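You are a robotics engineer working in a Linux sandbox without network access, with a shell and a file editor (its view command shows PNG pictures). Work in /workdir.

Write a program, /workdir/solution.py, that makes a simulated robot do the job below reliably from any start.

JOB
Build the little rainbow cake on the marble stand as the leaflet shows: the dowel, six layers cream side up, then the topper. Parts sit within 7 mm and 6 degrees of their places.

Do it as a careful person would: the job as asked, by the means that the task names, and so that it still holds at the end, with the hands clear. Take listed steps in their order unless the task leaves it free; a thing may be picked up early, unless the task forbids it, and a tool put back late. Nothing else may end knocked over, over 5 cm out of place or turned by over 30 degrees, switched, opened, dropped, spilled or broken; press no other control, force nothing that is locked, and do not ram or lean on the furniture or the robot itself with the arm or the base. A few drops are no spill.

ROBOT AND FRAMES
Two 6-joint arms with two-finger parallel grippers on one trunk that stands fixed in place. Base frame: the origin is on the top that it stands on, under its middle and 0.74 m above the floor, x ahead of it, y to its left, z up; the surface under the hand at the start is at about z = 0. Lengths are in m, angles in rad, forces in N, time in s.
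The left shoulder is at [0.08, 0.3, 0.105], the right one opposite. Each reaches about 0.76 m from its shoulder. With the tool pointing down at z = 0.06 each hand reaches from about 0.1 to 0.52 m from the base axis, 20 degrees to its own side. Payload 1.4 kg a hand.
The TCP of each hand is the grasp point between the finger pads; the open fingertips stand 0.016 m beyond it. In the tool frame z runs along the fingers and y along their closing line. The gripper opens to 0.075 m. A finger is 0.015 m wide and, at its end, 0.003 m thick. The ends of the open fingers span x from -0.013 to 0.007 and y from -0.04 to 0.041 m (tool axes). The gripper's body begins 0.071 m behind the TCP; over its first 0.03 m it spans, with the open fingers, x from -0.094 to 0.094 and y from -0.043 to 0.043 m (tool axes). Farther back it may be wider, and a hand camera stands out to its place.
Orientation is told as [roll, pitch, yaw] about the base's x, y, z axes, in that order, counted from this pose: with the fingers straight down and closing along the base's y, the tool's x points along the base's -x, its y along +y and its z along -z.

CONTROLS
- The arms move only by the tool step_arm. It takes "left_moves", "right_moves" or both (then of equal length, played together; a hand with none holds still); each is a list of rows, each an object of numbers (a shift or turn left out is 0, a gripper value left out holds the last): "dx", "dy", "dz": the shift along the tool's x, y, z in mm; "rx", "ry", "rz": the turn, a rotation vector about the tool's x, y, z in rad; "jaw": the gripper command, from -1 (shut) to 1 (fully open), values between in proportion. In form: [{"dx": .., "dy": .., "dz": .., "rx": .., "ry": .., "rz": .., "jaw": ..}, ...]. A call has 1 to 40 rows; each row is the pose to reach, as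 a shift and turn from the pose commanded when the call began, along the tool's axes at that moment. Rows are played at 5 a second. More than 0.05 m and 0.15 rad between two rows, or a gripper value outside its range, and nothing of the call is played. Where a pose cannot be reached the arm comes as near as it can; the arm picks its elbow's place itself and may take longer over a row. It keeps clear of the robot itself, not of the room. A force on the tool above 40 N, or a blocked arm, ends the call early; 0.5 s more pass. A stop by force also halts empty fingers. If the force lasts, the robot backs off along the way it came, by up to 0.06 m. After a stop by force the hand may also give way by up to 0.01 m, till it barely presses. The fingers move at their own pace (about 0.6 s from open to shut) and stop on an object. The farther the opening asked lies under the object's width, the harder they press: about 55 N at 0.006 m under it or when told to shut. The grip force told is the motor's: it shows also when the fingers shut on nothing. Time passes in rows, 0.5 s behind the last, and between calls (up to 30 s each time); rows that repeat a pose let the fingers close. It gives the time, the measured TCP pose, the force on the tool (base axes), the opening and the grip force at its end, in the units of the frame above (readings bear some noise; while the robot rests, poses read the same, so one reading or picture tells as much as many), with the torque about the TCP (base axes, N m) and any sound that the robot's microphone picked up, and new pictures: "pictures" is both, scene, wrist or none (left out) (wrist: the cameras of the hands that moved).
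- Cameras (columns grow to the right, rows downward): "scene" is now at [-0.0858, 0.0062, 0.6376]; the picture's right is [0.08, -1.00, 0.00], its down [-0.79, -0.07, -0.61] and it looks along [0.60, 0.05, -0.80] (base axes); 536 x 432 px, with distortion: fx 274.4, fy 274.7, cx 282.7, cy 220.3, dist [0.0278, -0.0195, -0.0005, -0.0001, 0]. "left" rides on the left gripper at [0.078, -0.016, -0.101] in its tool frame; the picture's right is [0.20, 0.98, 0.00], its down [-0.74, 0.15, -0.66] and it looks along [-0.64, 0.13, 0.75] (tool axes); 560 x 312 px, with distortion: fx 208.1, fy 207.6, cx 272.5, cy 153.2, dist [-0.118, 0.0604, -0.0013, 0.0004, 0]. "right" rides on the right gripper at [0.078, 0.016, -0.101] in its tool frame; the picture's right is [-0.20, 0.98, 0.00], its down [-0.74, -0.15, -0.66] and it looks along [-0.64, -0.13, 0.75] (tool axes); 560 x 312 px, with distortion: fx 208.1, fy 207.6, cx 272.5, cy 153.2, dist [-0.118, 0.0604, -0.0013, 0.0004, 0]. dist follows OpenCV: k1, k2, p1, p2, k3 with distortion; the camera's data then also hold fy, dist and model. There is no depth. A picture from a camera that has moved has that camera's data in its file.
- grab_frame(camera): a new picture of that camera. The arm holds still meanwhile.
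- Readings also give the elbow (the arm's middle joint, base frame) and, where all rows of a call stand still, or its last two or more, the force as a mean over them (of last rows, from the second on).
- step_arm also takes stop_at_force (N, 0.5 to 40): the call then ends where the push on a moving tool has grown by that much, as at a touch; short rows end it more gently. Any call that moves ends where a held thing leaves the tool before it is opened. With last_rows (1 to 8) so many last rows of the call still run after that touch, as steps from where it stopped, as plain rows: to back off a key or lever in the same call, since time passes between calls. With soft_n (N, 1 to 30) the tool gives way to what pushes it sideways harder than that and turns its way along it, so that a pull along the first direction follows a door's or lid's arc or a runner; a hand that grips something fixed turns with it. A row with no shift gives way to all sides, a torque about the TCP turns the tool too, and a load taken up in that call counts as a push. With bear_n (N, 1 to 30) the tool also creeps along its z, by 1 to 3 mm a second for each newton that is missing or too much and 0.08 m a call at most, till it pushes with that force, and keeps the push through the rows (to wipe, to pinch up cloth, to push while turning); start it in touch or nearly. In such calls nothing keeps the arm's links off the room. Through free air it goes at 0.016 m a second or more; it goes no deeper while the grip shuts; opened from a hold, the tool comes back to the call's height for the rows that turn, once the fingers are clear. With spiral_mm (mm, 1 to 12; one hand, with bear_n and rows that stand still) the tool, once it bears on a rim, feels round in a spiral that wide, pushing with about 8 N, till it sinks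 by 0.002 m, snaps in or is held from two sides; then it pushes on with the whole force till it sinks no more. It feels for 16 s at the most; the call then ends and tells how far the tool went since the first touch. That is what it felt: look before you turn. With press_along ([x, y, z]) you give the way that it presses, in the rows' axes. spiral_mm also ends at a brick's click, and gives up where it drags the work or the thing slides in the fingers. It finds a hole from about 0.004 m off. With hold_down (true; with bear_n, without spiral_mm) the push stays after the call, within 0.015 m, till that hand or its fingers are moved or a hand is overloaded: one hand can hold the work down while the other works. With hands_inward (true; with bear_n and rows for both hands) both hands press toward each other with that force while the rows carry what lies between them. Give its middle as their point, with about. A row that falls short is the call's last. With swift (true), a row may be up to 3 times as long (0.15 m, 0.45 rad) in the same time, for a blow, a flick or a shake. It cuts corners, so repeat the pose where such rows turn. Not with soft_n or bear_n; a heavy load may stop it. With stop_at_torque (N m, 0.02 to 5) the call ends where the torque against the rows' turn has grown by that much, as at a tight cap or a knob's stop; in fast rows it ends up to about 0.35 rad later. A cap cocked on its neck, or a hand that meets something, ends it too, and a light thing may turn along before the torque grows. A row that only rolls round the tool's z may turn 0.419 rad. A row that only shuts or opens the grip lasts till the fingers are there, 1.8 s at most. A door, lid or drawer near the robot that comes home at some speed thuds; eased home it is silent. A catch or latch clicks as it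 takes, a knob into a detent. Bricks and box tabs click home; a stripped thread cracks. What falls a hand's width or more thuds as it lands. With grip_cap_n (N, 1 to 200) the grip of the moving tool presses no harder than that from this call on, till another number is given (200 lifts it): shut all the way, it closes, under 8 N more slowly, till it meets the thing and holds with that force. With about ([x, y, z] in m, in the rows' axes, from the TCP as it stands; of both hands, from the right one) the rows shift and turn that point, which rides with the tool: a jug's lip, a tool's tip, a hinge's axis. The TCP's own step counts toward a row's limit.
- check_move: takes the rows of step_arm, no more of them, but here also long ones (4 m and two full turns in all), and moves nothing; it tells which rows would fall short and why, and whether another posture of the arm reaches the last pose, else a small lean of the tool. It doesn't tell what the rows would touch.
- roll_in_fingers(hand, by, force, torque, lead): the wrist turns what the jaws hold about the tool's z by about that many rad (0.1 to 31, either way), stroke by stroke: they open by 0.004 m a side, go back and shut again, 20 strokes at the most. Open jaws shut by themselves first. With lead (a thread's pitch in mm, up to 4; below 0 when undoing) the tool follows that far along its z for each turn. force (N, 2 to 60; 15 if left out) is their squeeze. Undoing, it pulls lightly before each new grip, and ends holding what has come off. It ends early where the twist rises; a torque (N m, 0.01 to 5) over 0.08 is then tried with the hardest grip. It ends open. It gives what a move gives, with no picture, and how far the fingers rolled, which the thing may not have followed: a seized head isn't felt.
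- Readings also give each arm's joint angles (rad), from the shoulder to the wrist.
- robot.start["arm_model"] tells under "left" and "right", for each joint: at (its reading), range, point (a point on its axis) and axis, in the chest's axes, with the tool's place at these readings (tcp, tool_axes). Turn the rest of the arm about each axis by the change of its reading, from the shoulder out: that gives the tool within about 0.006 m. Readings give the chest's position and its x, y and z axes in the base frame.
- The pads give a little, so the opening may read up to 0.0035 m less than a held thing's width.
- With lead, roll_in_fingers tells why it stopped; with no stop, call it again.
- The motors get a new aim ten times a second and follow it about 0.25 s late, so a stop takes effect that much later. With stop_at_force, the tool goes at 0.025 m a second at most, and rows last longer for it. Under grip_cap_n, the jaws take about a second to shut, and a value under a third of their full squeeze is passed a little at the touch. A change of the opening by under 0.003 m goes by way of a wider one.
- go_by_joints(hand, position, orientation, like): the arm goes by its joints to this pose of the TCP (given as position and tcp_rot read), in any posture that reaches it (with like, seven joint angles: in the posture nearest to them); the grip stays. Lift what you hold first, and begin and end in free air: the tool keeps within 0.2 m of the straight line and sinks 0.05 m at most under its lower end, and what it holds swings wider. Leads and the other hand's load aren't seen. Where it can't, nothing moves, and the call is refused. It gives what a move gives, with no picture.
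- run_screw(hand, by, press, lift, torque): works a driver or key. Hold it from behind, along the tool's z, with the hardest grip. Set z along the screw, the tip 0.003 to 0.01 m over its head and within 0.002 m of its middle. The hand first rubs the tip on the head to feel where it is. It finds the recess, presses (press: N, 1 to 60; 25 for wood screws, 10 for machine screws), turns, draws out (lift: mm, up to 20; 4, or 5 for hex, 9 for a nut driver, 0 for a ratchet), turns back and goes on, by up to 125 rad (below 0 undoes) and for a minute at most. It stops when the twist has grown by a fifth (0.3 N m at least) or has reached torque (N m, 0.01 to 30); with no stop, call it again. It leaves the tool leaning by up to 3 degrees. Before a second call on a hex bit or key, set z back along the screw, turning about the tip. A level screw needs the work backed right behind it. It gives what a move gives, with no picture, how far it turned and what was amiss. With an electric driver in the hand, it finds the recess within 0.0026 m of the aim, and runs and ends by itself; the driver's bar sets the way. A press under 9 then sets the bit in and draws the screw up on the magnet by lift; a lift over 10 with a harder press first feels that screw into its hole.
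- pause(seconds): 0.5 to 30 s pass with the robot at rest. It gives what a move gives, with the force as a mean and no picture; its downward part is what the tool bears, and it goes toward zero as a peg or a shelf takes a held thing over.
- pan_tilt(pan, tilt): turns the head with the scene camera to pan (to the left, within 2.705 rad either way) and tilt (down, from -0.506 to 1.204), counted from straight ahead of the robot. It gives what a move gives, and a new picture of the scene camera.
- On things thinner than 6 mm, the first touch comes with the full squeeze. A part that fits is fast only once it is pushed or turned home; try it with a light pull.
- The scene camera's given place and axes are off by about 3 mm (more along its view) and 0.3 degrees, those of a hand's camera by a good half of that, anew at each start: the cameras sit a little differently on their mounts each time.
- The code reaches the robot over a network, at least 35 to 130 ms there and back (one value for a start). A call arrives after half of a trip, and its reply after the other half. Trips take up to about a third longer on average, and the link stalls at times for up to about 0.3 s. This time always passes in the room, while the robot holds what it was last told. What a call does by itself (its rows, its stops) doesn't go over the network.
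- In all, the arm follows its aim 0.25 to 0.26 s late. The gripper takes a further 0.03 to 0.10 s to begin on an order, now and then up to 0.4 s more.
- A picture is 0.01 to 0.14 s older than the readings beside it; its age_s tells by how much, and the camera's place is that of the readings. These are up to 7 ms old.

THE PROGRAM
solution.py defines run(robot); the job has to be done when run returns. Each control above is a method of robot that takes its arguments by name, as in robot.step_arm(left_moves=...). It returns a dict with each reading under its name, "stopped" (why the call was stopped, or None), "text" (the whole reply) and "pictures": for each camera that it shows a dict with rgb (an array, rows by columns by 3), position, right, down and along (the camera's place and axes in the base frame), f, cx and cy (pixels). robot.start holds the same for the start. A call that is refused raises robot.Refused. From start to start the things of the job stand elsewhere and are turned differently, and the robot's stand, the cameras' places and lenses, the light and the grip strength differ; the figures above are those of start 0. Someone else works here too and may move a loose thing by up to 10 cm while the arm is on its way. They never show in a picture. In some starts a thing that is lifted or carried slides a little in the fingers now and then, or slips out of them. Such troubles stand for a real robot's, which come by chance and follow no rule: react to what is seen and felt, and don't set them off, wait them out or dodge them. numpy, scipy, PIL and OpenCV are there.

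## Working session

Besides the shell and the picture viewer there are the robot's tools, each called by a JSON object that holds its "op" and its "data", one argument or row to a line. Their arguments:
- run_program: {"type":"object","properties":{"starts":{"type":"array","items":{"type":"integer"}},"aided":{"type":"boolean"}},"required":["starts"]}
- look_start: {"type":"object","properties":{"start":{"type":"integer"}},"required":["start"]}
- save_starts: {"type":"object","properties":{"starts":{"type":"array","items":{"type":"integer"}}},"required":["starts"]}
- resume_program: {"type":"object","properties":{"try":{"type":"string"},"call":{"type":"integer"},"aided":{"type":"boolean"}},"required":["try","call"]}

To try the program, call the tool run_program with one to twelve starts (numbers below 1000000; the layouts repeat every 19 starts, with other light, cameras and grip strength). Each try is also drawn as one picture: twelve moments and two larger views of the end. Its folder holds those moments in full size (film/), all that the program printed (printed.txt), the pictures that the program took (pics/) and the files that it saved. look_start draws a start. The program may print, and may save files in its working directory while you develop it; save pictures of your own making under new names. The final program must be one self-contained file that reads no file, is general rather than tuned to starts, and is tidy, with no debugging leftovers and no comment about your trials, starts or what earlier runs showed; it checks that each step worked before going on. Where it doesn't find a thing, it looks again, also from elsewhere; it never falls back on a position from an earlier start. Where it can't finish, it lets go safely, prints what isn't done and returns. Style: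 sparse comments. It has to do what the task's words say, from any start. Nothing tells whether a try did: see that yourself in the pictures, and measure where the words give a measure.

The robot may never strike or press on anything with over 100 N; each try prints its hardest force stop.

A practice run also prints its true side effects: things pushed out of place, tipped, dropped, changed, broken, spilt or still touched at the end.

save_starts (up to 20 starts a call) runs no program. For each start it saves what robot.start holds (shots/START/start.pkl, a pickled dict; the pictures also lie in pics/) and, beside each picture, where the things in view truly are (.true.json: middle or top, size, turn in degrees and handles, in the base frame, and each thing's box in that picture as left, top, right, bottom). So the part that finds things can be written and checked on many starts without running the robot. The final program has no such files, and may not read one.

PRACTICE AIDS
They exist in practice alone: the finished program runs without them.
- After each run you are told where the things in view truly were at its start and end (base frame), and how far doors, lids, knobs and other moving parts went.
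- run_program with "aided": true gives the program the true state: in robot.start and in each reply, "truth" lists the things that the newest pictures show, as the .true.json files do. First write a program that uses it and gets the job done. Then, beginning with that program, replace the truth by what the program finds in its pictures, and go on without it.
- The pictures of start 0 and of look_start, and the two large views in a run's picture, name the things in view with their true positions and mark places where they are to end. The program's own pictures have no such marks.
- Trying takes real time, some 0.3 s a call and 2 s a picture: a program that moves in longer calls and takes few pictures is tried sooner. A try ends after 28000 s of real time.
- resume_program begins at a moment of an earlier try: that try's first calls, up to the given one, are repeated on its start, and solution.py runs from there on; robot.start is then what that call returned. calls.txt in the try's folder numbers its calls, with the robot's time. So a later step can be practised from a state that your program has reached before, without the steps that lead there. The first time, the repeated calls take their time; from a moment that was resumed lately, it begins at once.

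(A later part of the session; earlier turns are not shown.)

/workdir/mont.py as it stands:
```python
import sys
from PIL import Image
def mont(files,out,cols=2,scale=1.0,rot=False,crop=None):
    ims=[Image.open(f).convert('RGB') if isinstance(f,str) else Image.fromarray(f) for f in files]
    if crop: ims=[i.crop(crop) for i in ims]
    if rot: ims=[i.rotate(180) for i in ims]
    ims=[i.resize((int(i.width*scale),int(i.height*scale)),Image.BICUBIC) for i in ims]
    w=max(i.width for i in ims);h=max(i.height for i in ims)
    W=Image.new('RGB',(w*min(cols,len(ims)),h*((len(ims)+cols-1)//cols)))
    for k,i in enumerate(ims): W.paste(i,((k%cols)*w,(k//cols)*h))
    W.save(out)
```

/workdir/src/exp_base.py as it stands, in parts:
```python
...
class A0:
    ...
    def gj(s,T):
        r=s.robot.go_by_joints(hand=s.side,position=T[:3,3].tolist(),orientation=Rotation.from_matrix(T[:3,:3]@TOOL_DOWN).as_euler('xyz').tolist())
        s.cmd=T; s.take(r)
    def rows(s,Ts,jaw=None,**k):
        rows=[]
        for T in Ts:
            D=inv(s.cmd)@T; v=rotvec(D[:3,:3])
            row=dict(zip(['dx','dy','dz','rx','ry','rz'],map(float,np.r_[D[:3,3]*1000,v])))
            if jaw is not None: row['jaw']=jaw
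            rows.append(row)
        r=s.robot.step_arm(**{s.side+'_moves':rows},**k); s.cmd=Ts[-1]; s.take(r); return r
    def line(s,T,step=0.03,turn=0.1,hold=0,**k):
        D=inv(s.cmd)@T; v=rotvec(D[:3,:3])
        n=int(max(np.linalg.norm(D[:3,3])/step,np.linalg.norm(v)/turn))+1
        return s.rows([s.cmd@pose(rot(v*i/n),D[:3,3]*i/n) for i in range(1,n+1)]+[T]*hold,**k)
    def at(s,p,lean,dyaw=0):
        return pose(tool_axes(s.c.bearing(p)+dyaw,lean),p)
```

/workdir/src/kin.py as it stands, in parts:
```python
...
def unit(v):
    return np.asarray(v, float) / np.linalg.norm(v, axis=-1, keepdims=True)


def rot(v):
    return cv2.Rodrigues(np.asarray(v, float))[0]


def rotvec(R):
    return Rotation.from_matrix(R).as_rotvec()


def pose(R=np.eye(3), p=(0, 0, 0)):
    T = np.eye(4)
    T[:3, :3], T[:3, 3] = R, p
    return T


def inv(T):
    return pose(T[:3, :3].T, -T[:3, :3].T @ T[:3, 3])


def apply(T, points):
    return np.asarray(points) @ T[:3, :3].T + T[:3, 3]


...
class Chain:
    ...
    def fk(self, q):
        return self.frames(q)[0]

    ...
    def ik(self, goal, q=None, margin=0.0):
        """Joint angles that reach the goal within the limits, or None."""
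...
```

```bash
cd /workdir; cat src/kin.py src/exp_base.py > solution.py; cat >> solution.py <<'EOF'
def run(robot):
    a=A0(robot,'right')
    T=a.at([0.33,-0.25,0.19],0.55); a.gj(T)
    T=a.at([0.30,-0.02,0.18],0.55); a.line(T)
    q0=a.c.ik(T)
    out=open('o.txt','w')
    def pr(tag): print(tag,((a.c.ik(a.T,q0)-q0)*1000).round(1),((a.T[:3,3]-T[:3,3])*1000).round(1),file=out,flush=True)
    w=np.array([12,24,27,26,22,16])*1e-3
    def dith(qc,a0,a1,n,per,mask=1):
        a.rows([a.c.fk(qc+mask*w*(a0+(a1-a0)*i/(n-1))*(-1)**(i//per)) for i in range(n)]+[a.c.fk(qc)])
    rng=np.random.default_rng(0)
    for (a0,a1,n,per) in [(1.5,.5,12,1),(1.5,.5,24,1),(1.3,.6,38,1),(1.3,.4,24,2),(1.3,.4,38,2)]:
        E=[]
        for k in range(8):
            qc=q0+rng.normal(size=6)*0.006
            dith(qc,a0,a1,n,per); E.append(np.r_[a.c.ik(a.T,q0)-qc,a.T[:3,3]-a.c.fk(qc)[:3,3]]*1000)
        print(a0,a1,n,per,'mean',np.mean(E,0).round(1),'sd',np.std(E,0).round(1),file=out)
    dith(q0,1.5,.5,24,1); pr('base')
    for sg in (1,-1):
      for amp in [.6,.8,.9,1,1.1,1.2,1.3,1.4,1.6,1.8]:
        D=[]
        for rep in range(2):
            q=a.c.ik(a.T,q0)
            a.rows([a.c.fk(q),a.c.fk(q+sg*w*amp),a.c.fk(q)])
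            D.append(((a.c.ik(a.T,q0)-q)*1000).round(1))
        print('pulse',sg*amp,*D,file=out)
    out.close()
EOF
```

```text
(no output)
```

{"op": "run_program", "data": {
  "starts": [8],
  "aided": true
}}

```text
start 8: the program crashed; ended at 3 s after 3 calls; force stops 0; side effects: none; picture: runs/005_start8/film.png
truly, at the start (base frame, m): marble cake stand middle [0.395, -0.053, 0.025], turned 173.0 degrees; cake dowel middle [0.451, -0.205, 0.074], turned -89.0 degrees; purple sponge layer middle [0.364, 0.126, 0.017], turned 31.0 degrees; blue sponge layer middle [0.613, -0.24, 0.008], turned -142.0 degrees; green sponge layer middle [0.418, 0.262, 0.017], turned -83.0 degrees; yellow sponge layer middle [0.443, -0.354, 0.016], turned 54.0 degrees; orange sponge layer middle [0.212, 0.173, 0.017], turned 153.0 degrees; red sponge layer middle [0.182, -0.033, 0.016], turned 171.0 degrees; rainbow topper middle [0.313, -0.211, 0.039], turned -53.0 degrees; pink sponge layer middle [0.352, -0.306, 0.016], turned -89.0 degrees; dowel rest middle [0.451, -0.235, 0.023], turned -89.0 degrees; brown sponge layer middle [0.257, -0.308, 0.016], turned -89.0 degrees; tea towel middle [0.285, 0.447, 0.021], its own corners [[0.403, 0.466, 0.001], [0.276, 0.52, 0.001], [0.217, 0.379, 0.001], [0.244, 0.337, 0.0]], 22% lying open; rainbow cake leaflet middle [0.624, 0.236, 0.133], turned -90.0 degrees; grey backdrop board middle [0.338, -0.036, 0.004], turned -89.0 degrees
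truly, at the end (base frame, m): marble cake stand middle [0.395, -0.053, 0.025], turned 173.0 degrees; cake dowel middle [0.451, -0.205, 0.074], turned -89.0 degrees; purple sponge layer middle [0.364, 0.126, 0.017], turned 31.0 degrees; blue sponge layer middle [0.613, -0.24, 0.008], turned -142.0 degrees; green sponge layer middle [0.418, 0.262, 0.017], turned -83.0 degrees; yellow sponge layer middle [0.443, -0.354, 0.016], turned 54.0 degrees; orange sponge layer middle [0.212, 0.173, 0.017], turned 153.0 degrees; red sponge layer middle [0.182, -0.033, 0.016], turned 171.0 degrees; rainbow topper middle [0.313, -0.211, 0.039], turned -53.0 degrees; grey backdrop board middle [0.338, -0.036, 0.004], turned -89.0 degrees; tea towel middle [0.285, 0.446, 0.021], its own corners [[0.403, 0.466, 0.001], [0.276, 0.52, 0.001], [0.217, 0.379, 0.001], [0.244, 0.337, 0.0]], 22% lying open; rainbow cake leaflet middle [0.624, 0.236, 0.133], turned -90.0 degrees; dowel rest middle [0.451, -0.235, 0.023], turned -89.0 degrees; brown sponge layer middle [0.257, -0.308, 0.016], turned -89.0 degrees; pink sponge layer middle [0.352, -0.306, 0.016], turned -89.0 degrees
Traceback (most recent call last):
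  File "solution.py", line 136, in run
    dith(qc,a0,a1,n,per); E.append(np.r_[a.c.ik(a.T,q0)-qc,a.T[:3,3]-a.c.fk(qc)[:3,3]]*1000)
    ~~~~^^^^^^^^^^^^^^^^
  File "solution.py", line 130, in dith
    a.rows([a.c.fk(qc+mask*w*(a0+(a1-a0)*i/(n-1))*(-1)**(i//per)) for i in range(n)]+[a.c.fk(qc)])
    ~~~~~~^^^^^^^^^^^^^^^^^^^^^^^^^^^^^^^^^^^^^^^^^^^^^^^^^^^^^^^^^^^^^^^^^^^^^^^^^^^^^^^^^^^^^^^^
  File "solution.py", line 114, in rows
    r=s.robot.step_arm(**{s.side+'_moves':rows},**k); s.cmd=Ts[-1]; s.take(r); return r
Refused: row 2 steps farther than a row can; nothing moved
```

```bash
cd /workdir; cat $(ls -d runs/* | tail -1)/o.txt; ls -la --time-style=full-iso $(ls -d runs/* | tail -1)
```

```text
total 836
drwxr-xr-x 4 agent agent   4096 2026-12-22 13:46:05.631081996 +0000 .
drwxr-xr-x 6 agent agent   4096 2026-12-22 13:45:24.307080253 +0000 ..
-rw-r--r-- 1 agent agent     38 1970-01-01 00:00:00.000000000 +0000 calls.txt
drwxr-xr-x 2 agent agent   4096 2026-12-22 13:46:05.623081995 +0000 film
-rw-r--r-- 1 agent agent 821866 1970-01-01 00:00:00.000000000 +0000 film.png
-rw-r--r-- 1 agent agent      0 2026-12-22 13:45:43.179081049 +0000 o.txt
drwxr-xr-x 2 agent agent   4096 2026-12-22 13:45:24.833941903 +0000 pics
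-rw-r--r-- 1 agent agent   1027 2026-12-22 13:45:43.803081075 +0000 printed.txt
-rw-r--r-- 1 agent agent   5688 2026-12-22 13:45:24.312767881 +0000 solution.py
```

```bash
cd /workdir; sed -i 's/w=np.array(\[12,24,27,26,22,16\])/w=np.array([12,24,-27,26,22,16])/' solution.py
```

```text
(no output)
```

{"op": "run_program", "data": {
  "starts": [8],
  "aided": true
}}

```text
start 8: the program ran to its end; ended at 303 s after 83 calls; force stops 0; side effects: none; picture: runs/006_start8/film.png
truly, at the start (base frame, m): marble cake stand middle [0.395, -0.053, 0.025], turned 173.0 degrees; cake dowel middle [0.451, -0.205, 0.074], turned -89.0 degrees; purple sponge layer middle [0.364, 0.126, 0.017], turned 31.0 degrees; blue sponge layer middle [0.613, -0.24, 0.008], turned -142.0 degrees; green sponge layer middle [0.418, 0.262, 0.017], turned -83.0 degrees; yellow sponge layer middle [0.443, -0.354, 0.016], turned 54.0 degrees; orange sponge layer middle [0.212, 0.173, 0.017], turned 153.0 degrees; red sponge layer middle [0.182, -0.033, 0.016], turned 171.0 degrees; rainbow topper middle [0.313, -0.211, 0.039], turned -53.0 degrees; pink sponge layer middle [0.352, -0.306, 0.016], turned -89.0 degrees; dowel rest middle [0.451, -0.235, 0.023], turned -89.0 degrees; brown sponge layer middle [0.257, -0.308, 0.016], turned -89.0 degrees; tea towel middle [0.285, 0.447, 0.021], its own corners [[0.403, 0.466, 0.001], [0.276, 0.52, 0.001], [0.217, 0.379, 0.001], [0.244, 0.337, 0.0]], 22% lying open; rainbow cake leaflet middle [0.624, 0.236, 0.133], turned -90.0 degrees; grey backdrop board middle [0.338, -0.036, 0.004], turned -89.0 degrees
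truly, at the end (base frame, m): marble cake stand middle [0.395, -0.053, 0.025], turned 173.0 degrees; cake dowel middle [0.451, -0.205, 0.074], turned -89.0 degrees; purple sponge layer middle [0.364, 0.126, 0.017], turned 31.0 degrees; blue sponge layer middle [0.613, -0.24, 0.008], turned -142.0 degrees; green sponge layer middle [0.418, 0.262, 0.017], turned -83.0 degrees; yellow sponge layer middle [0.443, -0.354, 0.016], turned 54.0 degrees; orange sponge layer middle [0.212, 0.173, 0.017], turned 153.0 degrees; red sponge layer middle [0.182, -0.033, 0.016], turned 171.0 degrees; rainbow topper middle [0.313, -0.211, 0.039], turned -53.0 degrees; grey backdrop board middle [0.338, -0.036, 0.004], turned -89.0 degrees; tea towel middle [0.285, 0.446, 0.021], its own corners [[0.403, 0.466, 0.001], [0.276, 0.52, 0.001], [0.217, 0.379, 0.001], [0.244, 0.337, 0.0]], 22% lying open; rainbow cake leaflet middle [0.624, 0.236, 0.133], turned -90.0 degrees; dowel rest middle [0.451, -0.235, 0.023], turned -89.0 degrees; brown sponge layer middle [0.257, -0.308, 0.016], turned -89.0 degrees; pink sponge layer middle [0.352, -0.306, 0.016], turned -89.0 degrees
```

```bash
cd /workdir; cat $(ls -d runs/* | tail -1)/o.txt
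```

```text
1.5 0.5 12 1 mean [ 0.   3.5  0.8  2.5  3.   0.9  0.  -0.6 -1.7] sd [0.9 2.7 3.6 3.3 1.8 1.7 0.7 0.8 1.6]
1.5 0.5 24 1 mean [ 0.2  2.2  0.5  2.9  2.3  1.2 -0.2 -0.6 -1.2] sd [0.9 4.9 3.5 3.2 1.9 2.4 0.5 0.8 1. ]
1.3 0.6 38 1 mean [-0.1  3.5  1.9  1.1  2.6  0.8  0.1 -0.5 -1.9] sd [1.7 4.6 3.6 2.  1.  2.2 0.8 0.7 2. ]
1.3 0.4 24 2 mean [-0.8  2.8  2.5  1.1  0.3 -0.1 -0.1 -0.6 -1.9] sd [1.3 0.8 1.1 1.5 1.6 1.  0.4 0.4 0.3]
1.3 0.4 38 2 mean [ 0.5  2.3  2.5  0.8 -0.7  0.6 -0.6 -0.2 -1.7] sd [0.7 0.9 1.9 1.8 1.3 1.1 0.3 0.3 0.4]
base [-1.  -0.  -3.7  1.7  1.4 -0.9] [ 0.7 -0.2  1.1]
pulse 0.6 [-0.5  0.2 -0.2  0.   0.2  0.4] [ 0.3  0.  -0.   0.  -0.4 -0.6]
pulse 0.8 [0.1 0.2 0.3 1.5 3.1 0.1] [ 0.2 -0.1  0.1 -0.   2.1  0.1]
pulse 0.9 [-1.1 -0.5  0.1  0.3  2.9 -0.1] [ 0.4 -0.   0.1 -0.   1.7 -0.5]
pulse 1 [ 0.1  1.  -1.2  5.2  2.6  0.9] [-0.7 -0.2  0.2 -0.   1.6 -0.6]
pulse 1.1 [ 3.   0.2 -0.4  4.2  4.   3.4] [ 2.   0.1 -0.1  0.   4.   1.7]
pulse 1.2 [ 0.6  4.2 -3.9  8.7  2.3  0.5] [-0.1  1.1  0.   3.9  3.4  0.8]
pulse 1.3 [ 2.1  4.5 -2.3  7.9  5.   1.8] [0.9 0.4 1.  0.6 5.4 0.8]
pulse 1.4 [ 1.1  2.8 -1.6  4.8  4.5 -0.7] [1.3 2.1 1.1 2.8 3.6 1.1]
pulse 1.6 [ 3.1  3.  -2.   6.3  8.4  4.5] [ 3.8  6.4 -5.6  6.6  9.6  5.2]
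pulse 1.8 [ 4.4  8.9 -9.1 11.7  9.8  5.9] [ 5.4  7.2 -2.4  5.8 10.2  4.9]
pulse -0.6 [ 0.3  0.1  0.3 -0.2  2.   2.1] [ 0.  -0.5  0.6 -0.   0.   0. ]
pulse -0.8 [-0.7  0.7  2.7 -1.5 -2.8 -1.5] [-0.6 -0.1  0.4 -0.4 -2.3 -0.5]
pulse -0.9 [-1.6 -0.1  0.  -0.1 -4.7 -1.4] [-1.2 -0.3  5.5 -2.3 -1.6 -1.1]
pulse -1 [-2.8 -0.3  0.6 -0.5 -4.8 -1.6] [-1.9 -0.2 -0.2  0.2 -2.3 -2.6]
pulse -1.1 [-2.6 -0.1  0.4 -0.6 -3.1 -2.3] [-2.3  0.9  1.4 -1.6 -6.5 -2.9]
pulse -1.2 [-1.  -1.6  2.2 -2.7 -4.4 -0.9] [-3.7  0.4  0.7 -1.3 -6.6 -3.3]
pulse -1.3 [-4.4  0.3  0.4 -0.9 -5.  -3.9] [-4.1  0.1 -0.2 -0.  -7.4 -2.7]
pulse -1.4 [-3.7 -1.4  3.6 -4.3 -6.6 -3.3] [ -3.9  -0.5   3.7  -3.3 -10.1  -6.2]
pulse -1.6 [-3.  -0.7 11.  -8.3 -8.2 -4.5] [ -5.1  -2.1   8.2  -6.1 -10.5  -9. ]
pulse -1.8 [ -4.9  -4.2  15.4 -10.   -9.2  -4.4] [ -5.5  -6.8  17.5  -8.4 -10.7  -7.7]
```

```bash
cd /workdir; cat src/kin.py src/exp_base.py > solution.py; cat >> solution.py <<'EOF'
def run(robot):
    tr={t['name']:t for t in robot.start['truth']} if isinstance(robot.start['truth'],list) else None
    if tr is None:
        print(type(robot.start['truth']), str(robot.start['truth'])[:300])
        tr={t['name']:t for t in robot.start['truth']['things']}
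    S=np.array(tr['marble cake stand']['centre']); top=np.array(tr['rainbow topper']['centre'])
    log=[]
    def snap(a,tag):
        log.append(dict(side=a.side,tag=tag,T=a.T,q=a.q,cmd=a.cmd,pic=a.r['pictures'][a.side]))
    for side,sg in (('left',1),('right',-1)):
        a=A0(robot,side)
        a.gj(a.at([0.33,0.3*sg,0.19],0.5))
        base=np.array([0.06,0.3*sg,0])
        def P(b,r,z): return base+[r*np.cos(b),-sg*r*np.sin(b),z]
        for b,r,z,lean,dy in [(0.2,.25,.18,.2,0),(0.4,.33,.19,.5,0),(0.5,.22,.14,.1,.7),(0.8,.22,.13,.1,-.7),(0.8,.3,.18,.3,.5),(1.1,.28,.12,.2,0),(1.1,.35,.12,.5,-sg*-.4),(.8,.42,.18,.6,0),(.8,.2,.18,.6,0)]:
            a.line(a.at(P(b,r,z),lean,dy),step=.045,turn=.14,hold=1,pictures='wrist'); snap(a,'cal')
        T=a.at([S[0],S[1],0.17],0.55); q=a.c.ik(T)
        w=np.array([1,1,-1,1,1,1])*0.07
        for s in (1,-1,1):
            a.line(a.c.fk(q+s*w),step=.045,turn=.14); a.line(a.c.fk(q-s*w*.3),step=.015,turn=.04,hold=1,pictures='wrist'); snap(a,'back')
        if side=='right' and tr['rainbow topper']['tilt']==0:
            a.line(a.at([top[0],top[1],0.17],0.4))
            for z,lean,dy in [(.1,0,0),(.1,0,.8),(.1,0,1.5),(.1,0,-.8),(.1,.4,0),(.08,.8,0),(.05,.95,0)]:
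                a.line(a.at([top[0]-(.035 if z<.06 else 0),top[1],z],lean,dy),step=.045,turn=.14,hold=1,pictures='wrist'); snap(a,'top')
            a.line(a.at([top[0]-.035,top[1],0.17],0.6))
        a.line(a.at([0.25,0.2*sg,0.2],0.6),step=.045,turn=.14)
        a.line(a.at([0.25,0.42*sg,0.2],0.6),step=.045,turn=.14)
    r=robot.pan_tilt(pan=0,tilt=0.95)
    pickle.dump(dict(log=log,truth=tr,scene=r['pictures']['scene'],start=robot.start),open('cal.pkl','wb'))
EOF
```

```text
(no output)
```

{"op": "run_program", "data": {
  "starts": [8,3,14],
  "aided": true
}}

```text
start 8: the program ran to its end; ended at 76 s after 46 calls; force stops 0; side effects: none; picture: runs/007_start8/film.png
truly, at the start (base frame, m): marble cake stand middle [0.395, -0.053, 0.025], turned 173.0 degrees; cake dowel middle [0.451, -0.205, 0.074], turned -89.0 degrees; purple sponge layer middle [0.364, 0.126, 0.017], turned 31.0 degrees; blue sponge layer middle [0.613, -0.24, 0.008], turned -142.0 degrees; green sponge layer middle [0.418, 0.262, 0.017], turned -83.0 degrees; yellow sponge layer middle [0.443, -0.354, 0.016], turned 54.0 degrees; orange sponge layer middle [0.212, 0.173, 0.017], turned 153.0 degrees; red sponge layer middle [0.182, -0.033, 0.016], turned 171.0 degrees; rainbow topper middle [0.313, -0.211, 0.039], turned -53.0 degrees; pink sponge layer middle [0.352, -0.306, 0.016], turned -89.0 degrees; dowel rest middle [0.451, -0.235, 0.023], turned -89.0 degrees; brown sponge layer middle [0.257, -0.308, 0.016], turned -89.0 degrees; tea towel middle [0.285, 0.447, 0.021], its own corners [[0.403, 0.466, 0.001], [0.276, 0.52, 0.001], [0.217, 0.379, 0.001], [0.244, 0.337, 0.0]], 22% lying open; rainbow cake leaflet middle [0.624, 0.236, 0.133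], turned -90.0 degrees; grey backdrop board middle [0.338, -0.036, 0.004], turned -89.0 degrees
truly, at the end (base frame, m): marble cake stand middle [0.395, -0.053, 0.025], turned 173.0 degrees; cake dowel middle [0.451, -0.205, 0.074], turned -89.0 degrees; purple sponge layer middle [0.364, 0.126, 0.017], turned 31.0 degrees; blue sponge layer middle [0.613, -0.24, 0.008], turned -142.0 degrees; green sponge layer middle [0.418, 0.262, 0.017], turned -83.0 degrees; yellow sponge layer middle [0.443, -0.354, 0.016], turned 54.0 degrees; orange sponge layer middle [0.212, 0.173, 0.017], turned 153.0 degrees; red sponge layer middle [0.182, -0.033, 0.016], turned 171.0 degrees; rainbow topper middle [0.313, -0.211, 0.039], turned -53.0 degrees; tea towel middle [0.285, 0.446, 0.021], its own corners [[0.403, 0.466, 0.001], [0.276, 0.52, 0.001], [0.217, 0.379, 0.001], [0.244, 0.337, 0.0]], 22% lying open; brown sponge layer middle [0.257, -0.308, 0.016], turned -89.0 degrees; pink sponge layer middle [0.352, -0.306, 0.016], turned -89.0 degrees; dowel rest middle [0.451, -0.235, 0.023], turned -89.0 degrees; grey backdrop board middle [0.338, -0.036, 0.004], turned -89.0 degrees; rainbow cake leaflet middle [0.624, 0.236, 0.133], turned -90.0 degrees

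start 3: the program ran to its end; ended at 78 s after 46 calls; force stops 0; side effects: none; picture: runs/007_start3/film.png
truly, at the start (base frame, m): marble cake stand middle [0.196, -0.01, 0.025], turned -20.0 degrees; cake dowel middle [0.401, -0.2, 0.074], turned -90.0 degrees; purple sponge layer middle [0.389, 0.221, 0.017], turned -112.0 degrees; blue sponge layer middle [0.403, -0.067, 0.016], turned 15.0 degrees; green sponge layer middle [0.418, 0.07, 0.016], turned -112.0 degrees; yellow sponge layer middle [0.573, -0.099, 0.008], turned -93.0 degrees; orange sponge layer middle [0.218, 0.138, 0.017], turned 16.0 degrees; red sponge layer middle [0.206, 0.268, 0.017], turned 89.0 degrees; rainbow topper middle [0.309, -0.182, 0.039], turned -56.0 degrees; dowel rest middle [0.401, -0.23, 0.023], turned -90.0 degrees; pink sponge layer middle [0.301, -0.3, 0.016], turned -90.0 degrees; rainbow cake leaflet middle [0.576, 0.188, 0.133], turned -89.0 degrees; brown sponge layer middle [0.206, -0.3, 0.016], turned -90.0 degrees; tea towel middle [0.235, 0.447, 0.021], its own corners [[0.353, 0.466, 0.001], [0.226, 0.52, 0.001], [0.168, 0.38, 0.001], [0.195, 0.336, 0.0]], 22% lying open; grey backdrop board middle [0.291, -0.03, 0.004], turned -90.0 degrees
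truly, at the end (base frame, m): marble cake stand middle [0.196, -0.01, 0.025], turned -20.0 degrees; cake dowel middle [0.401, -0.2, 0.074], turned -90.0 degrees; purple sponge layer middle [0.389, 0.221, 0.017], turned -112.0 degrees; blue sponge layer middle [0.403, -0.067, 0.016], turned 15.0 degrees; green sponge layer middle [0.418, 0.07, 0.016], turned -112.0 degrees; yellow sponge layer middle [0.573, -0.099, 0.008], turned -93.0 degrees; orange sponge layer middle [0.218, 0.138, 0.017], turned 16.0 degrees; red sponge layer middle [0.206, 0.268, 0.017], turned 89.0 degrees; rainbow topper middle [0.309, -0.182, 0.039], turned -56.0 degrees; tea towel middle [0.235, 0.447, 0.021], its own corners [[0.353, 0.466, 0.001], [0.226, 0.52, 0.001], [0.168, 0.38, 0.001], [0.195, 0.336, 0.0]], 22% lying open; brown sponge layer middle [0.206, -0.3, 0.016], turned -90.0 degrees; pink sponge layer middle [0.301, -0.3, 0.016], turned -90.0 degrees; dowel rest middle [0.401, -0.23, 0.023], turned -90.0 degrees; rainbow cake leaflet middle [0.576, 0.188, 0.133], turned -89.0 degrees; grey backdrop board middle [0.291, -0.03, 0.004], turned -90.0 degrees

start 14: the program ran to its end; ended at 61 s after 37 calls; force stops 0; side effects: none; picture: runs/007_start14/film.png
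truly, at the start (base frame, m): marble cake stand middle [0.246, -0.05, 0.025], turned -27.0 degrees; cake dowel middle [0.441, -0.201, 0.074], turned -89.0 degrees; purple sponge layer middle [0.4, 0.24, 0.017], turned 124.0 degrees; blue sponge layer middle [0.455, -0.357, 0.016], turned -79.0 degrees; green sponge layer middle [0.436, 0.039, 0.016], turned 124.0 degrees; yellow sponge layer middle [0.149, -0.231, 0.013], turned 10.0 degrees; orange sponge layer middle [0.555, -0.04, 0.008], turned 21.0 degrees; red sponge layer middle [0.217, 0.157, 0.017], turned -107.0 degrees; rainbow topper middle [0.549, -0.213, 0.02], turned -76.0 degrees; pink sponge layer middle [0.342, -0.302, 0.016], turned -89.0 degrees; dowel rest middle [0.441, -0.231, 0.023], turned -89.0 degrees; brown sponge layer middle [0.247, -0.303, 0.016], turned -89.0 degrees; tea towel middle [0.285, 0.447, 0.021], its own corners [[0.403, 0.466, 0.001], [0.276, 0.52, 0.001], [0.218, 0.379, 0.001], [0.245, 0.336, 0.0]], 22% lying open; rainbow cake leaflet middle [0.618, 0.231, 0.133], turned -91.0 degrees; grey backdrop board middle [0.329, -0.032, 0.004], turned -89.0 degrees
truly, at the end (base frame, m): marble cake stand middle [0.246, -0.05, 0.025], turned -27.0 degrees; cake dowel middle [0.441, -0.201, 0.074], turned -89.0 degrees; purple sponge layer middle [0.4, 0.24, 0.017], turned 124.0 degrees; blue sponge layer middle [0.455, -0.357, 0.016], turned -79.0 degrees; green sponge layer middle [0.436, 0.039, 0.016], turned 124.0 degrees; yellow sponge layer middle [0.149, -0.231, 0.013], turned 10.0 degrees; orange sponge layer middle [0.555, -0.04, 0.008], turned 21.0 degrees; red sponge layer middle [0.217, 0.157, 0.017], turned -107.0 degrees; rainbow topper middle [0.549, -0.213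, 0.02], turned -76.0 degrees; tea towel middle [0.284, 0.447, 0.021], its own corners [[0.403, 0.466, 0.001], [0.276, 0.52, 0.001], [0.217, 0.379, 0.001], [0.245, 0.336, 0.0]], 22% lying open; brown sponge layer middle [0.247, -0.303, 0.016], turned -89.0 degrees; pink sponge layer middle [0.342, -0.302, 0.016], turned -89.0 degrees; dowel rest middle [0.441, -0.231, 0.023], turned -89.0 degrees; rainbow cake leaflet middle [0.618, 0.231, 0.133], turned -91.0 degrees; grey backdrop board middle [0.329, -0.032, 0.004], turned -89.0 degrees
```

```bash
cd /workdir; for d in $(ls -d runs/* | tail -3); do ls -la --time-style=full-iso $d | grep -E 'solution|pkl'; done
```

```text
-rw-r--r--  1 agent agent 15047046 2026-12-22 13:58:51.635114305 +0000 cal.pkl
-rw-r--r--  1 agent agent     6418 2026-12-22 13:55:49.675139794 +0000 solution.py
-rw-r--r--  1 agent agent 18722412 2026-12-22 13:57:59.711112114 +0000 cal.pkl
-rw-r--r--  1 agent agent     6418 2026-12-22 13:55:48.253354907 +0000 solution.py
-rw-r--r--  1 agent agent 18722409 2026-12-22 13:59:43.627116497 +0000 cal.pkl
-rw-r--r--  1 agent agent     6418 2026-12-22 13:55:48.847905713 +0000 solution.py
```

```bash
cd /workdir; cat > src/cam.py <<'EOF'


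class View:
    """One picture with its lens; T is the camera's pose in the base frame."""

    def __init__(self, picture):
        self.rgb = np.asarray(picture["rgb"], np.float32)
        self.h, self.w = self.rgb.shape[:2]
        self.f = np.array([picture["f"], picture.get("fy", picture["f"])])
        self.c = np.array([picture["cx"], picture["cy"]])
        self.dist = np.array(picture.get("dist", np.zeros(5)), float)
        axes = np.array([picture["right"], picture["down"], picture["along"]]).T
        self.told = pose(Rotation.from_matrix(axes).as_matrix(), picture["position"])
        self.T = self.told

    def pixels(self, local):
        x, y = np.moveaxis(np.clip(local[..., :2] / np.maximum(local[..., 2:], 1e-3), -3, 3), -1, 0)
        k1, k2, p1, p2, k3 = self.dist
        r2 = x * x + y * y
        k = 1 + r2 * (k1 + r2 * (k2 + r2 * k3))
        u = x * k + 2 * p1 * x * y + p2 * (r2 + 2 * x * x)
        v = y * k + p1 * (r2 + 2 * y * y) + 2 * p2 * x * y
        return np.stack([u, v], -1) * self.f + self.c

    def project(self, points):
        return self.pixels(apply(inv(self.T), points))

    def rays(self, uv):
        """Unit rays in the camera's axes."""
        uv = np.asarray(uv, float)
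        K = np.array([[self.f[0], 0, self.c[0]], [0, self.f[1], self.c[1]], [0, 0, 1]])
        xy = cv2.undistortPoints(uv.reshape(-1, 1, 2), K, self.dist).reshape(uv.shape)
        return unit(np.concatenate([xy, np.ones(uv.shape[:-1] + (1,))], -1))

    def at_height(self, uv, z):
        d = self.rays(uv) @ self.T[:3, :3].T
        return self.T[:3, 3] + d * (z - self.T[2, 3]) / d[..., 2:]

    def inside(self, uv, margin=0):
        return np.all((uv >= margin) & (uv <= np.array([self.w, self.h]) - 1 - margin), -1)
EOF
cat > dev.py <<'EOF'
import pickle,glob,json,sys,time,os
from mont import mont
for f in ['kin','cam']+[x for x in ['render','find','calib'] if os.path.exists(f'src/{x}.py')]: exec(compile(open(f'src/{f}.py').read(),f'src/{f}.py','exec'))
np.set_printoptions(precision=4,suppress=True,linewidth=200)
def crop(v,p,r=0.05,size=300,img=None):
    uv=v.project(np.array(p)); k=r*v.f[0]/np.linalg.norm(v.T[:3,3]-p); s=size/(2*k)
    M=np.array([[-s,0,size/2+s*uv[0]],[0,-s,size/2+s*uv[1]]]) if v.w==560 else np.array([[s,0,size/2-s*uv[0]],[0,s,size/2-s*uv[1]]])
    return cv2.warpAffine(np.clip(v.rgb if img is None else img,0,255).astype(np.uint8),M,(size,size),flags=cv2.INTER_CUBIC)
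EOF
python3 -c "
from dev import *
print(cv2.__version__,np.__version__)
ims=[]
for s in (8,3):
    d=pickle.load(open(f'runs/007_start{s}/cal.pkl','rb'))
    for l in d['log']:
        if l['tag']=='top': ims.append(crop(View(l['pic']),d['truth']['rainbow topper']['centre'],.06))
mont(ims,'v/a.png',5)
"
```

```text
4.12.0 2.3.5
```

View /workdir/v/a.png

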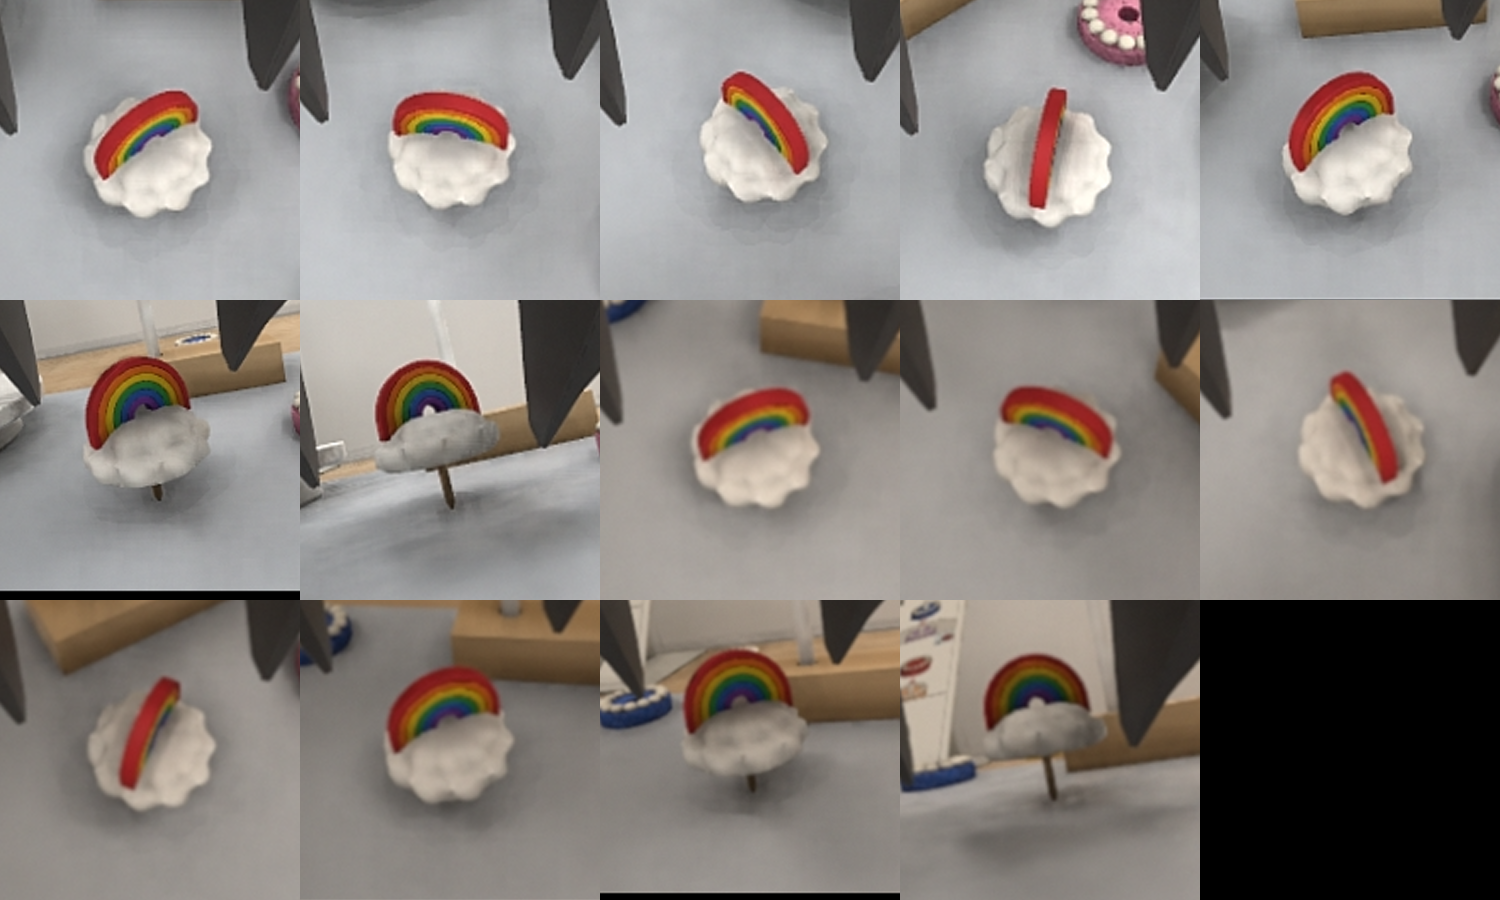

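```bash
cd /workdir; python3 -c "
from dev import *
ims=[]
d=pickle.load(open(f'runs/007_start8/cal.pkl','rb'))
def best(names,n,r,off=0):
  C=[]
  for l in d['log']:
    v=View(l['pic'])
    for nm,t in d['truth'].items():
        if any(x in nm for x in names):
            p=np.array(t['centre'])+[0,0,off]
            if v.inside(v.project(p),25): C.append((np.linalg.norm(p-v.T[:3,3]),v,p))
  C.sort(key=lambda c:c[0])
  return [crop(v,p,r) for _,v,p in C[:n]]
ims=best(['sponge'],5,.05)+best(['cake dowel'],5,.08,.02)+best(['stand'],5,.11,.015)
mont(ims,'v/a.png',5)
"
```

```text
(no output)
```

View /workdir/v/a.png

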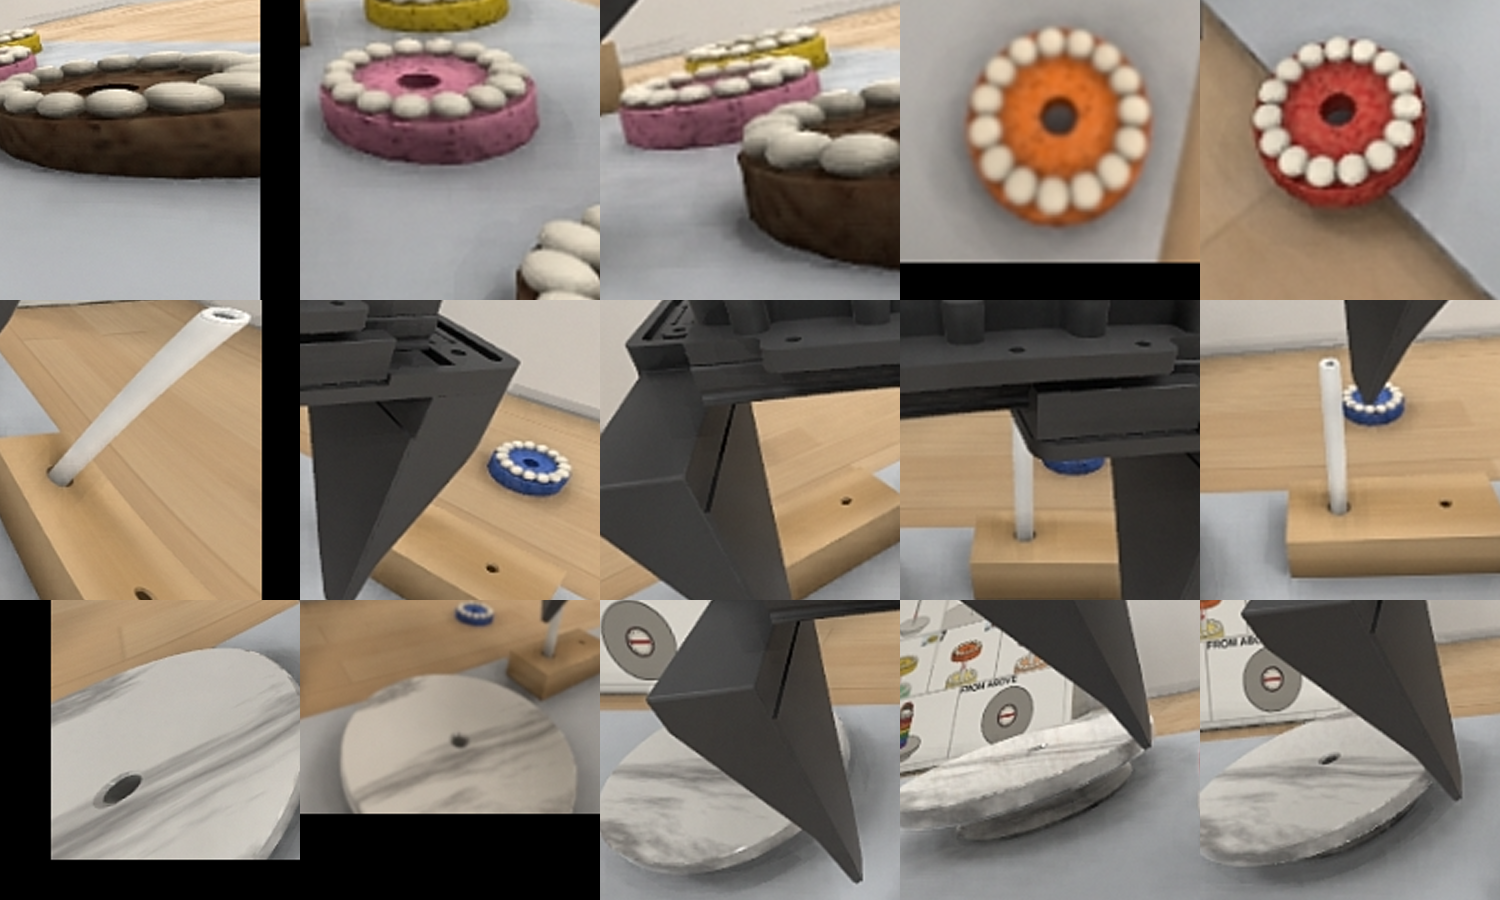

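```bash
cd /workdir; cat > src/render.py <<'EOF'


class Balls:
    """Balls of one size, squashed along z."""

    def __init__(self, centres, radius, half_height, paint):
        self.scale = np.array([1 / radius, 1 / radius, 1 / half_height])
        self.centres, self.paint = np.array(centres) * self.scale, paint

    def hits(self, o, d):
        o, d = o * self.scale, d * self.scale
        length = np.sqrt(np.einsum("ij,ij->i", d, d))
        to = self.centres - o
        b = (d / length[:, None]) @ to.T
        gap = b * b - ((to * to).sum(1) - 1)
        i = np.flatnonzero((gap > 0).any(1))
        t = np.where(gap[i] > 0, b[i] - np.sqrt(np.abs(gap[i])), np.inf)
        nearest, t = t.argmin(1), t.min(1) / length[i]
        yield i, t, unit((d[i] * t[:, None] - to[nearest]) * self.scale), self.paint


class Lathe:
    """A profile of (radius, z) points turned about z, run from the bottom outward and up."""

    def __init__(self, profile, paints, frame=np.eye(4), half=False):
        self.profile, self.paints, self.frame, self.half = profile, paints, frame, half

    def hits(self, o, d):
        R = self.frame[:3, :3]
        o, d = (o - self.frame[:3, 3]) @ R, d @ R
        dd, od, oo = d[:, 0] ** 2 + d[:, 1] ** 2, d[:, :2] @ o[:2], o[:2] @ o[:2]
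        near = np.flatnonzero(od * od > dd * (oo - max(r for r, _ in self.profile) ** 2))
        d, dd, od = d[near], dd[near], od[near]
        dz = np.where(np.abs(d[:, 2]) < 1e-9, 1e-9, d[:, 2])
        for (r0, z0), (r1, z1), paint in zip(self.profile, self.profile[1:], self.paints):
            if z0 == z1:
                t = (z0 - o[2]) / dz
                r2 = oo + t * (2 * od + t * dd)
                ok = (r2 >= min(r0, r1) ** 2) & (r2 <= max(r0, r1) ** 2) & (dz * (r1 - r0) > 0)
            else:
                slope = (r1 - r0) / (z1 - z0)
                r = r0 + slope * (o[2] - z0)
                a, b = dd - (slope * dz) ** 2 + 1e-12, od - r * slope * dz
                gap = b * b - a * (oo - r * r)
                t = (-b - np.sign(z1 - z0) * np.sqrt(np.abs(gap))) / a
                z = o[2] + t * dz
                ok = (gap > 0) & (z >= min(z0, z1)) & (z <= max(z0, z1))
            if self.half:
                ok &= o[1] + t * d[:, 1] > 0
            i = np.flatnonzero(ok & (t > 0))
            normal = np.empty((len(i), 3))
            normal[:, :2] = unit(o[:2] + d[i, :2] * t[i, None] + 1e-12) * (z1 - z0)
            normal[:, 2] = r0 - r1
            yield near[i], t[i], normal / np.hypot(z1 - z0, r1 - r0) @ R.T, paint


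class Shape:
    def __init__(self, parts, rings):
        self.parts = parts
        self.hull = np.vstack([ring(r, z, 16) for r, z in rings])

    def cast(self, o, d):
        depth, normal, paint = np.full(len(d), np.inf), np.zeros((len(d), 3)), np.full(len(d), -1)
        for part in self.parts:
            for i, t, n, k in part.hits(o, d):
                front = t < depth[i]
                i = i[front]
                depth[i], normal[i], paint[i] = t[front], n[front], k
        return depth, normal, paint


def ring(radius, z, n, phase=0.0):
    a = phase + np.arange(n) * 2 * np.pi / n
    return np.stack([radius * np.cos(a), radius * np.sin(a), np.full(n, z)], 1)


def blur(image, sigma):
    return cv2.GaussianBlur(image, (0, 0), sigma, borderType=cv2.BORDER_REPLICATE)


def spread(values, known):
    """Fill the unknown pixels from the nearest known ones."""
    known = known.astype(np.float32)[..., None]
    both = np.concatenate([values * known, known], -1).astype(np.float32)
    both = blur(both, 1.2) + 1e-2 * blur(both, 3.0) + 1e-6 * both.mean((0, 1)) + 1e-12
    return both[..., :-1] / both[..., -1:]


class Patch:
    """The part of a picture round a thing, compared with a drawing of its shape."""

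    def __init__(self, view, shape, T, stride, hidden=None):
        self.view, self.shape, self.stride = view, shape, stride
        local = apply(inv(view.T) @ T, shape.hull)
        uv = view.pixels(local)
        self.low = np.maximum(np.floor(uv.min(0) - 7 * stride), 0).astype(int)
        high = np.minimum(uv.max(0) + 8 * stride, [view.w, view.h])
        self.size = w, h = tuple(int(n) for n in (high - self.low) // stride)
        self.usable = min(w, h) > 8 and local[:, 2].min() > 0.01
        if not self.usable:
            return
        window = np.s_[self.low[1]:self.low[1] + h * stride, self.low[0]:self.low[0] + w * stride]
        self.rgb = blur(self.shrink(view.rgb[window]), 0.6)
        hidden = view.robot if hidden is None else hidden | view.robot
        self.free = self.shrink(hidden[window].astype(np.float32)) < 0.3
        n = 3 if w * h < 3000 else 2
        grid = np.stack(np.meshgrid(np.arange(w * n), np.arange(h * n)), -1)
        grid = grid + np.random.default_rng(0).random(grid.shape)
        self.rays = view.rays(grid * stride / n - 0.5 + self.low)

    def shrink(self, image):
        return cv2.resize(image, self.size, interpolation=cv2.INTER_AREA)

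    def compare(self, T):
        """Normal equations for a shift and turn of T, the share of contrast explained, the colours."""
        view, fine = self.view, self.rays.shape[:2]
        C = inv(T) @ view.T
        depth, normal, paint = self.shape.cast(C[:3, 3], self.rays.reshape(-1, 3) @ C[:3, :3].T)
        hit = paint >= 0
        cover = self.shrink(hit.reshape(fine).astype(np.float32))
        alpha = blur(cover, 1.0)
        use = self.free & (blur(cover, 1.4) > 0.03)
        if (use & (cover > 0.5)).sum() < 12:
            return None
        back = spread(self.rgb, self.free & (alpha < 0.02)) * (1 - alpha[..., None])
        light = np.c_[np.ones(len(hit)), normal].astype(np.float32).reshape(fine + (4,))
        paints = np.flatnonzero(np.bincount(paint[hit]))
        masks = [(paint == k).reshape(fine + (1,)) for k in paints]
        basis = np.concatenate([blur(self.shrink(light * m), 1.0) for m in masks], -1)
        A, y = basis[use].astype(float), (self.rgb - back)[use]
        ridge = np.diag(np.tile([1e-2, 0.3, 0.3, 0.3], len(paints)))
        weight = np.ones(len(A))
        for _ in range(2):
            tint = np.linalg.solve((A.T * weight) @ A + ridge, (A.T * weight) @ y)
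            error = np.linalg.norm(y - A @ tint, axis=1)
            weight = 1 / (1 + (error / (3 * np.median(error) + 8)) ** 2)
        drawn = (basis @ tint.astype(np.float32) + back).astype(np.float32)
        gv, gu = (g[use] for g in np.gradient(drawn, axis=(0, 1)))
        far = self.shrink(np.where(hit, depth, 0).reshape(fine).astype(np.float32))
        far = blur(far, 1.4)[use] / blur(cover, 1.4)[use]
        local = unit(self.shrink(self.rays)[use]) * far[:, None]
        lever = apply(view.T, local) - T[:3, 3]
        moves = np.stack([np.broadcast_to(e, lever.shape) for e in np.eye(3)] + [np.cross(e, lever) for e in np.eye(3)])
        flow = (view.pixels(local + 1e-5 * moves @ view.T[:3, :3]) - view.pixels(local)) / (1e-5 * self.stride)
        J = -(flow[..., :1] * gu + flow[..., 1:] * gv)
        J = np.concatenate([J, cv2.Laplacian(drawn, -1)[use][None]])
        J = J - A @ (np.linalg.solve((A.T * weight) @ A + ridge, A.T * weight) @ J)
        miss = y - A @ tint
        noise = 8 * ((weight * error ** 2).sum() / (3 * weight.sum()) + 1)
        Jw = (J * weight[:, None]).reshape(7, -1) / noise
        H, g = Jw @ J.reshape(7, -1).T, Jw @ miss.ravel()
        H[6, 6] += 10
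        H, g = H[:6, :6] - np.outer(H[:6, 6], H[6, :6]) / H[6, 6], g[:6] - H[:6, 6] * g[6] / H[6, 6]
        sv, su = (s[use] for s in np.gradient(self.rgb, axis=(0, 1)))
        match = (su * gu + sv * gv).sum() / np.sqrt((su ** 2 + sv ** 2).sum() * (gu ** 2 + gv ** 2).sum() + 1e-9)
        colours = {}
        for j, k in enumerate(paints):
            share = A[:, 4 * j]
            if share.sum() > 1:
                colours[k] = A[:, 4 * j:4 * j + 4].sum(0) @ tint[4 * j:4 * j + 4] / share.sum()
        self.drawn, self.use = drawn, use
        return H, g, match, colours


class Fit:
    def __init__(self, T, H=None, match=0.0, colours=None):
        self.T, self.H, self.match, self.colours = T, H, match, colours or {}
        self.p, self.axis = T[:3, 3], T[:3, 2]


def fit(views, shape, T, strides=(2, 1), loose=(0.02, 0.3), hidden=None, rounds=7):
    """Move a shape till its drawing matches the pictures; loose says how far it may shift and turn."""
    first, result = T, Fit(T)
    prior = np.diag(np.r_[np.ones(3) / loose[0], np.ones(3) / loose[1]] ** 2)
    for stride in strides:
        patches = [Patch(v, shape, T, stride, hidden(v) if hidden else None) for v in views]
        for _ in range(rounds):
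            terms = [t for t in (p.compare(T) for p in patches if p.usable) if t]
            if not terms:
                break
            H, g = sum(t[0] for t in terms), sum(t[1] for t in terms)
            gone = np.r_[T[:3, 3] - first[:3, 3], rotvec(T[:3, :3] @ first[:3, :3].T)]
            step = np.linalg.solve(H + prior, g - prior @ gone)
            before = views[0].project(apply(T, shape.hull))
            after = views[0].project(apply(pose(rot(step[3:]) @ T[:3, :3], T[:3, 3] + step[:3]), shape.hull))
            moved = np.abs(after - before).max() / stride
            step *= min(1.0, 3.0 / (moved + 1e-9))
            T = pose(rot(step[3:]) @ T[:3, :3], T[:3, 3] + step[:3])
            result = Fit(T, H, np.mean([t[2] for t in terms]), terms[0][3])
            result.patches = patches
            if moved < (0.08 if stride == strides[-1] else 0.2):
                break
    return result
EOF
cat > t1.py <<'EOF'
from dev import *
ims=[]
for s in (8,3,14):
  d=pickle.load(open(f'runs/007_start{s}/cal.pkl','rb'))
  for k in (2,9,17):
    l=d['log'][k];v=View(l['pic']);im=v.rgb.astype(np.uint8).copy()
    for nm,t in d['truth'].items():
        if 'sponge' in nm or 'stand' in nm or 'cake dowel' in nm:
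            p=np.array(t['centre']);p[2]=t['foot_top_z'][1]-(.004 if 'sponge' in nm else 0)
            cv2.circle(im,tuple(int(x) for x in v.project(p)),3,(0,255,255),1)
    ims.append(im)
mont(ims,'v/a.png',3,1,True)
EOF
python3 t1.py
```

```text
(no output)
```

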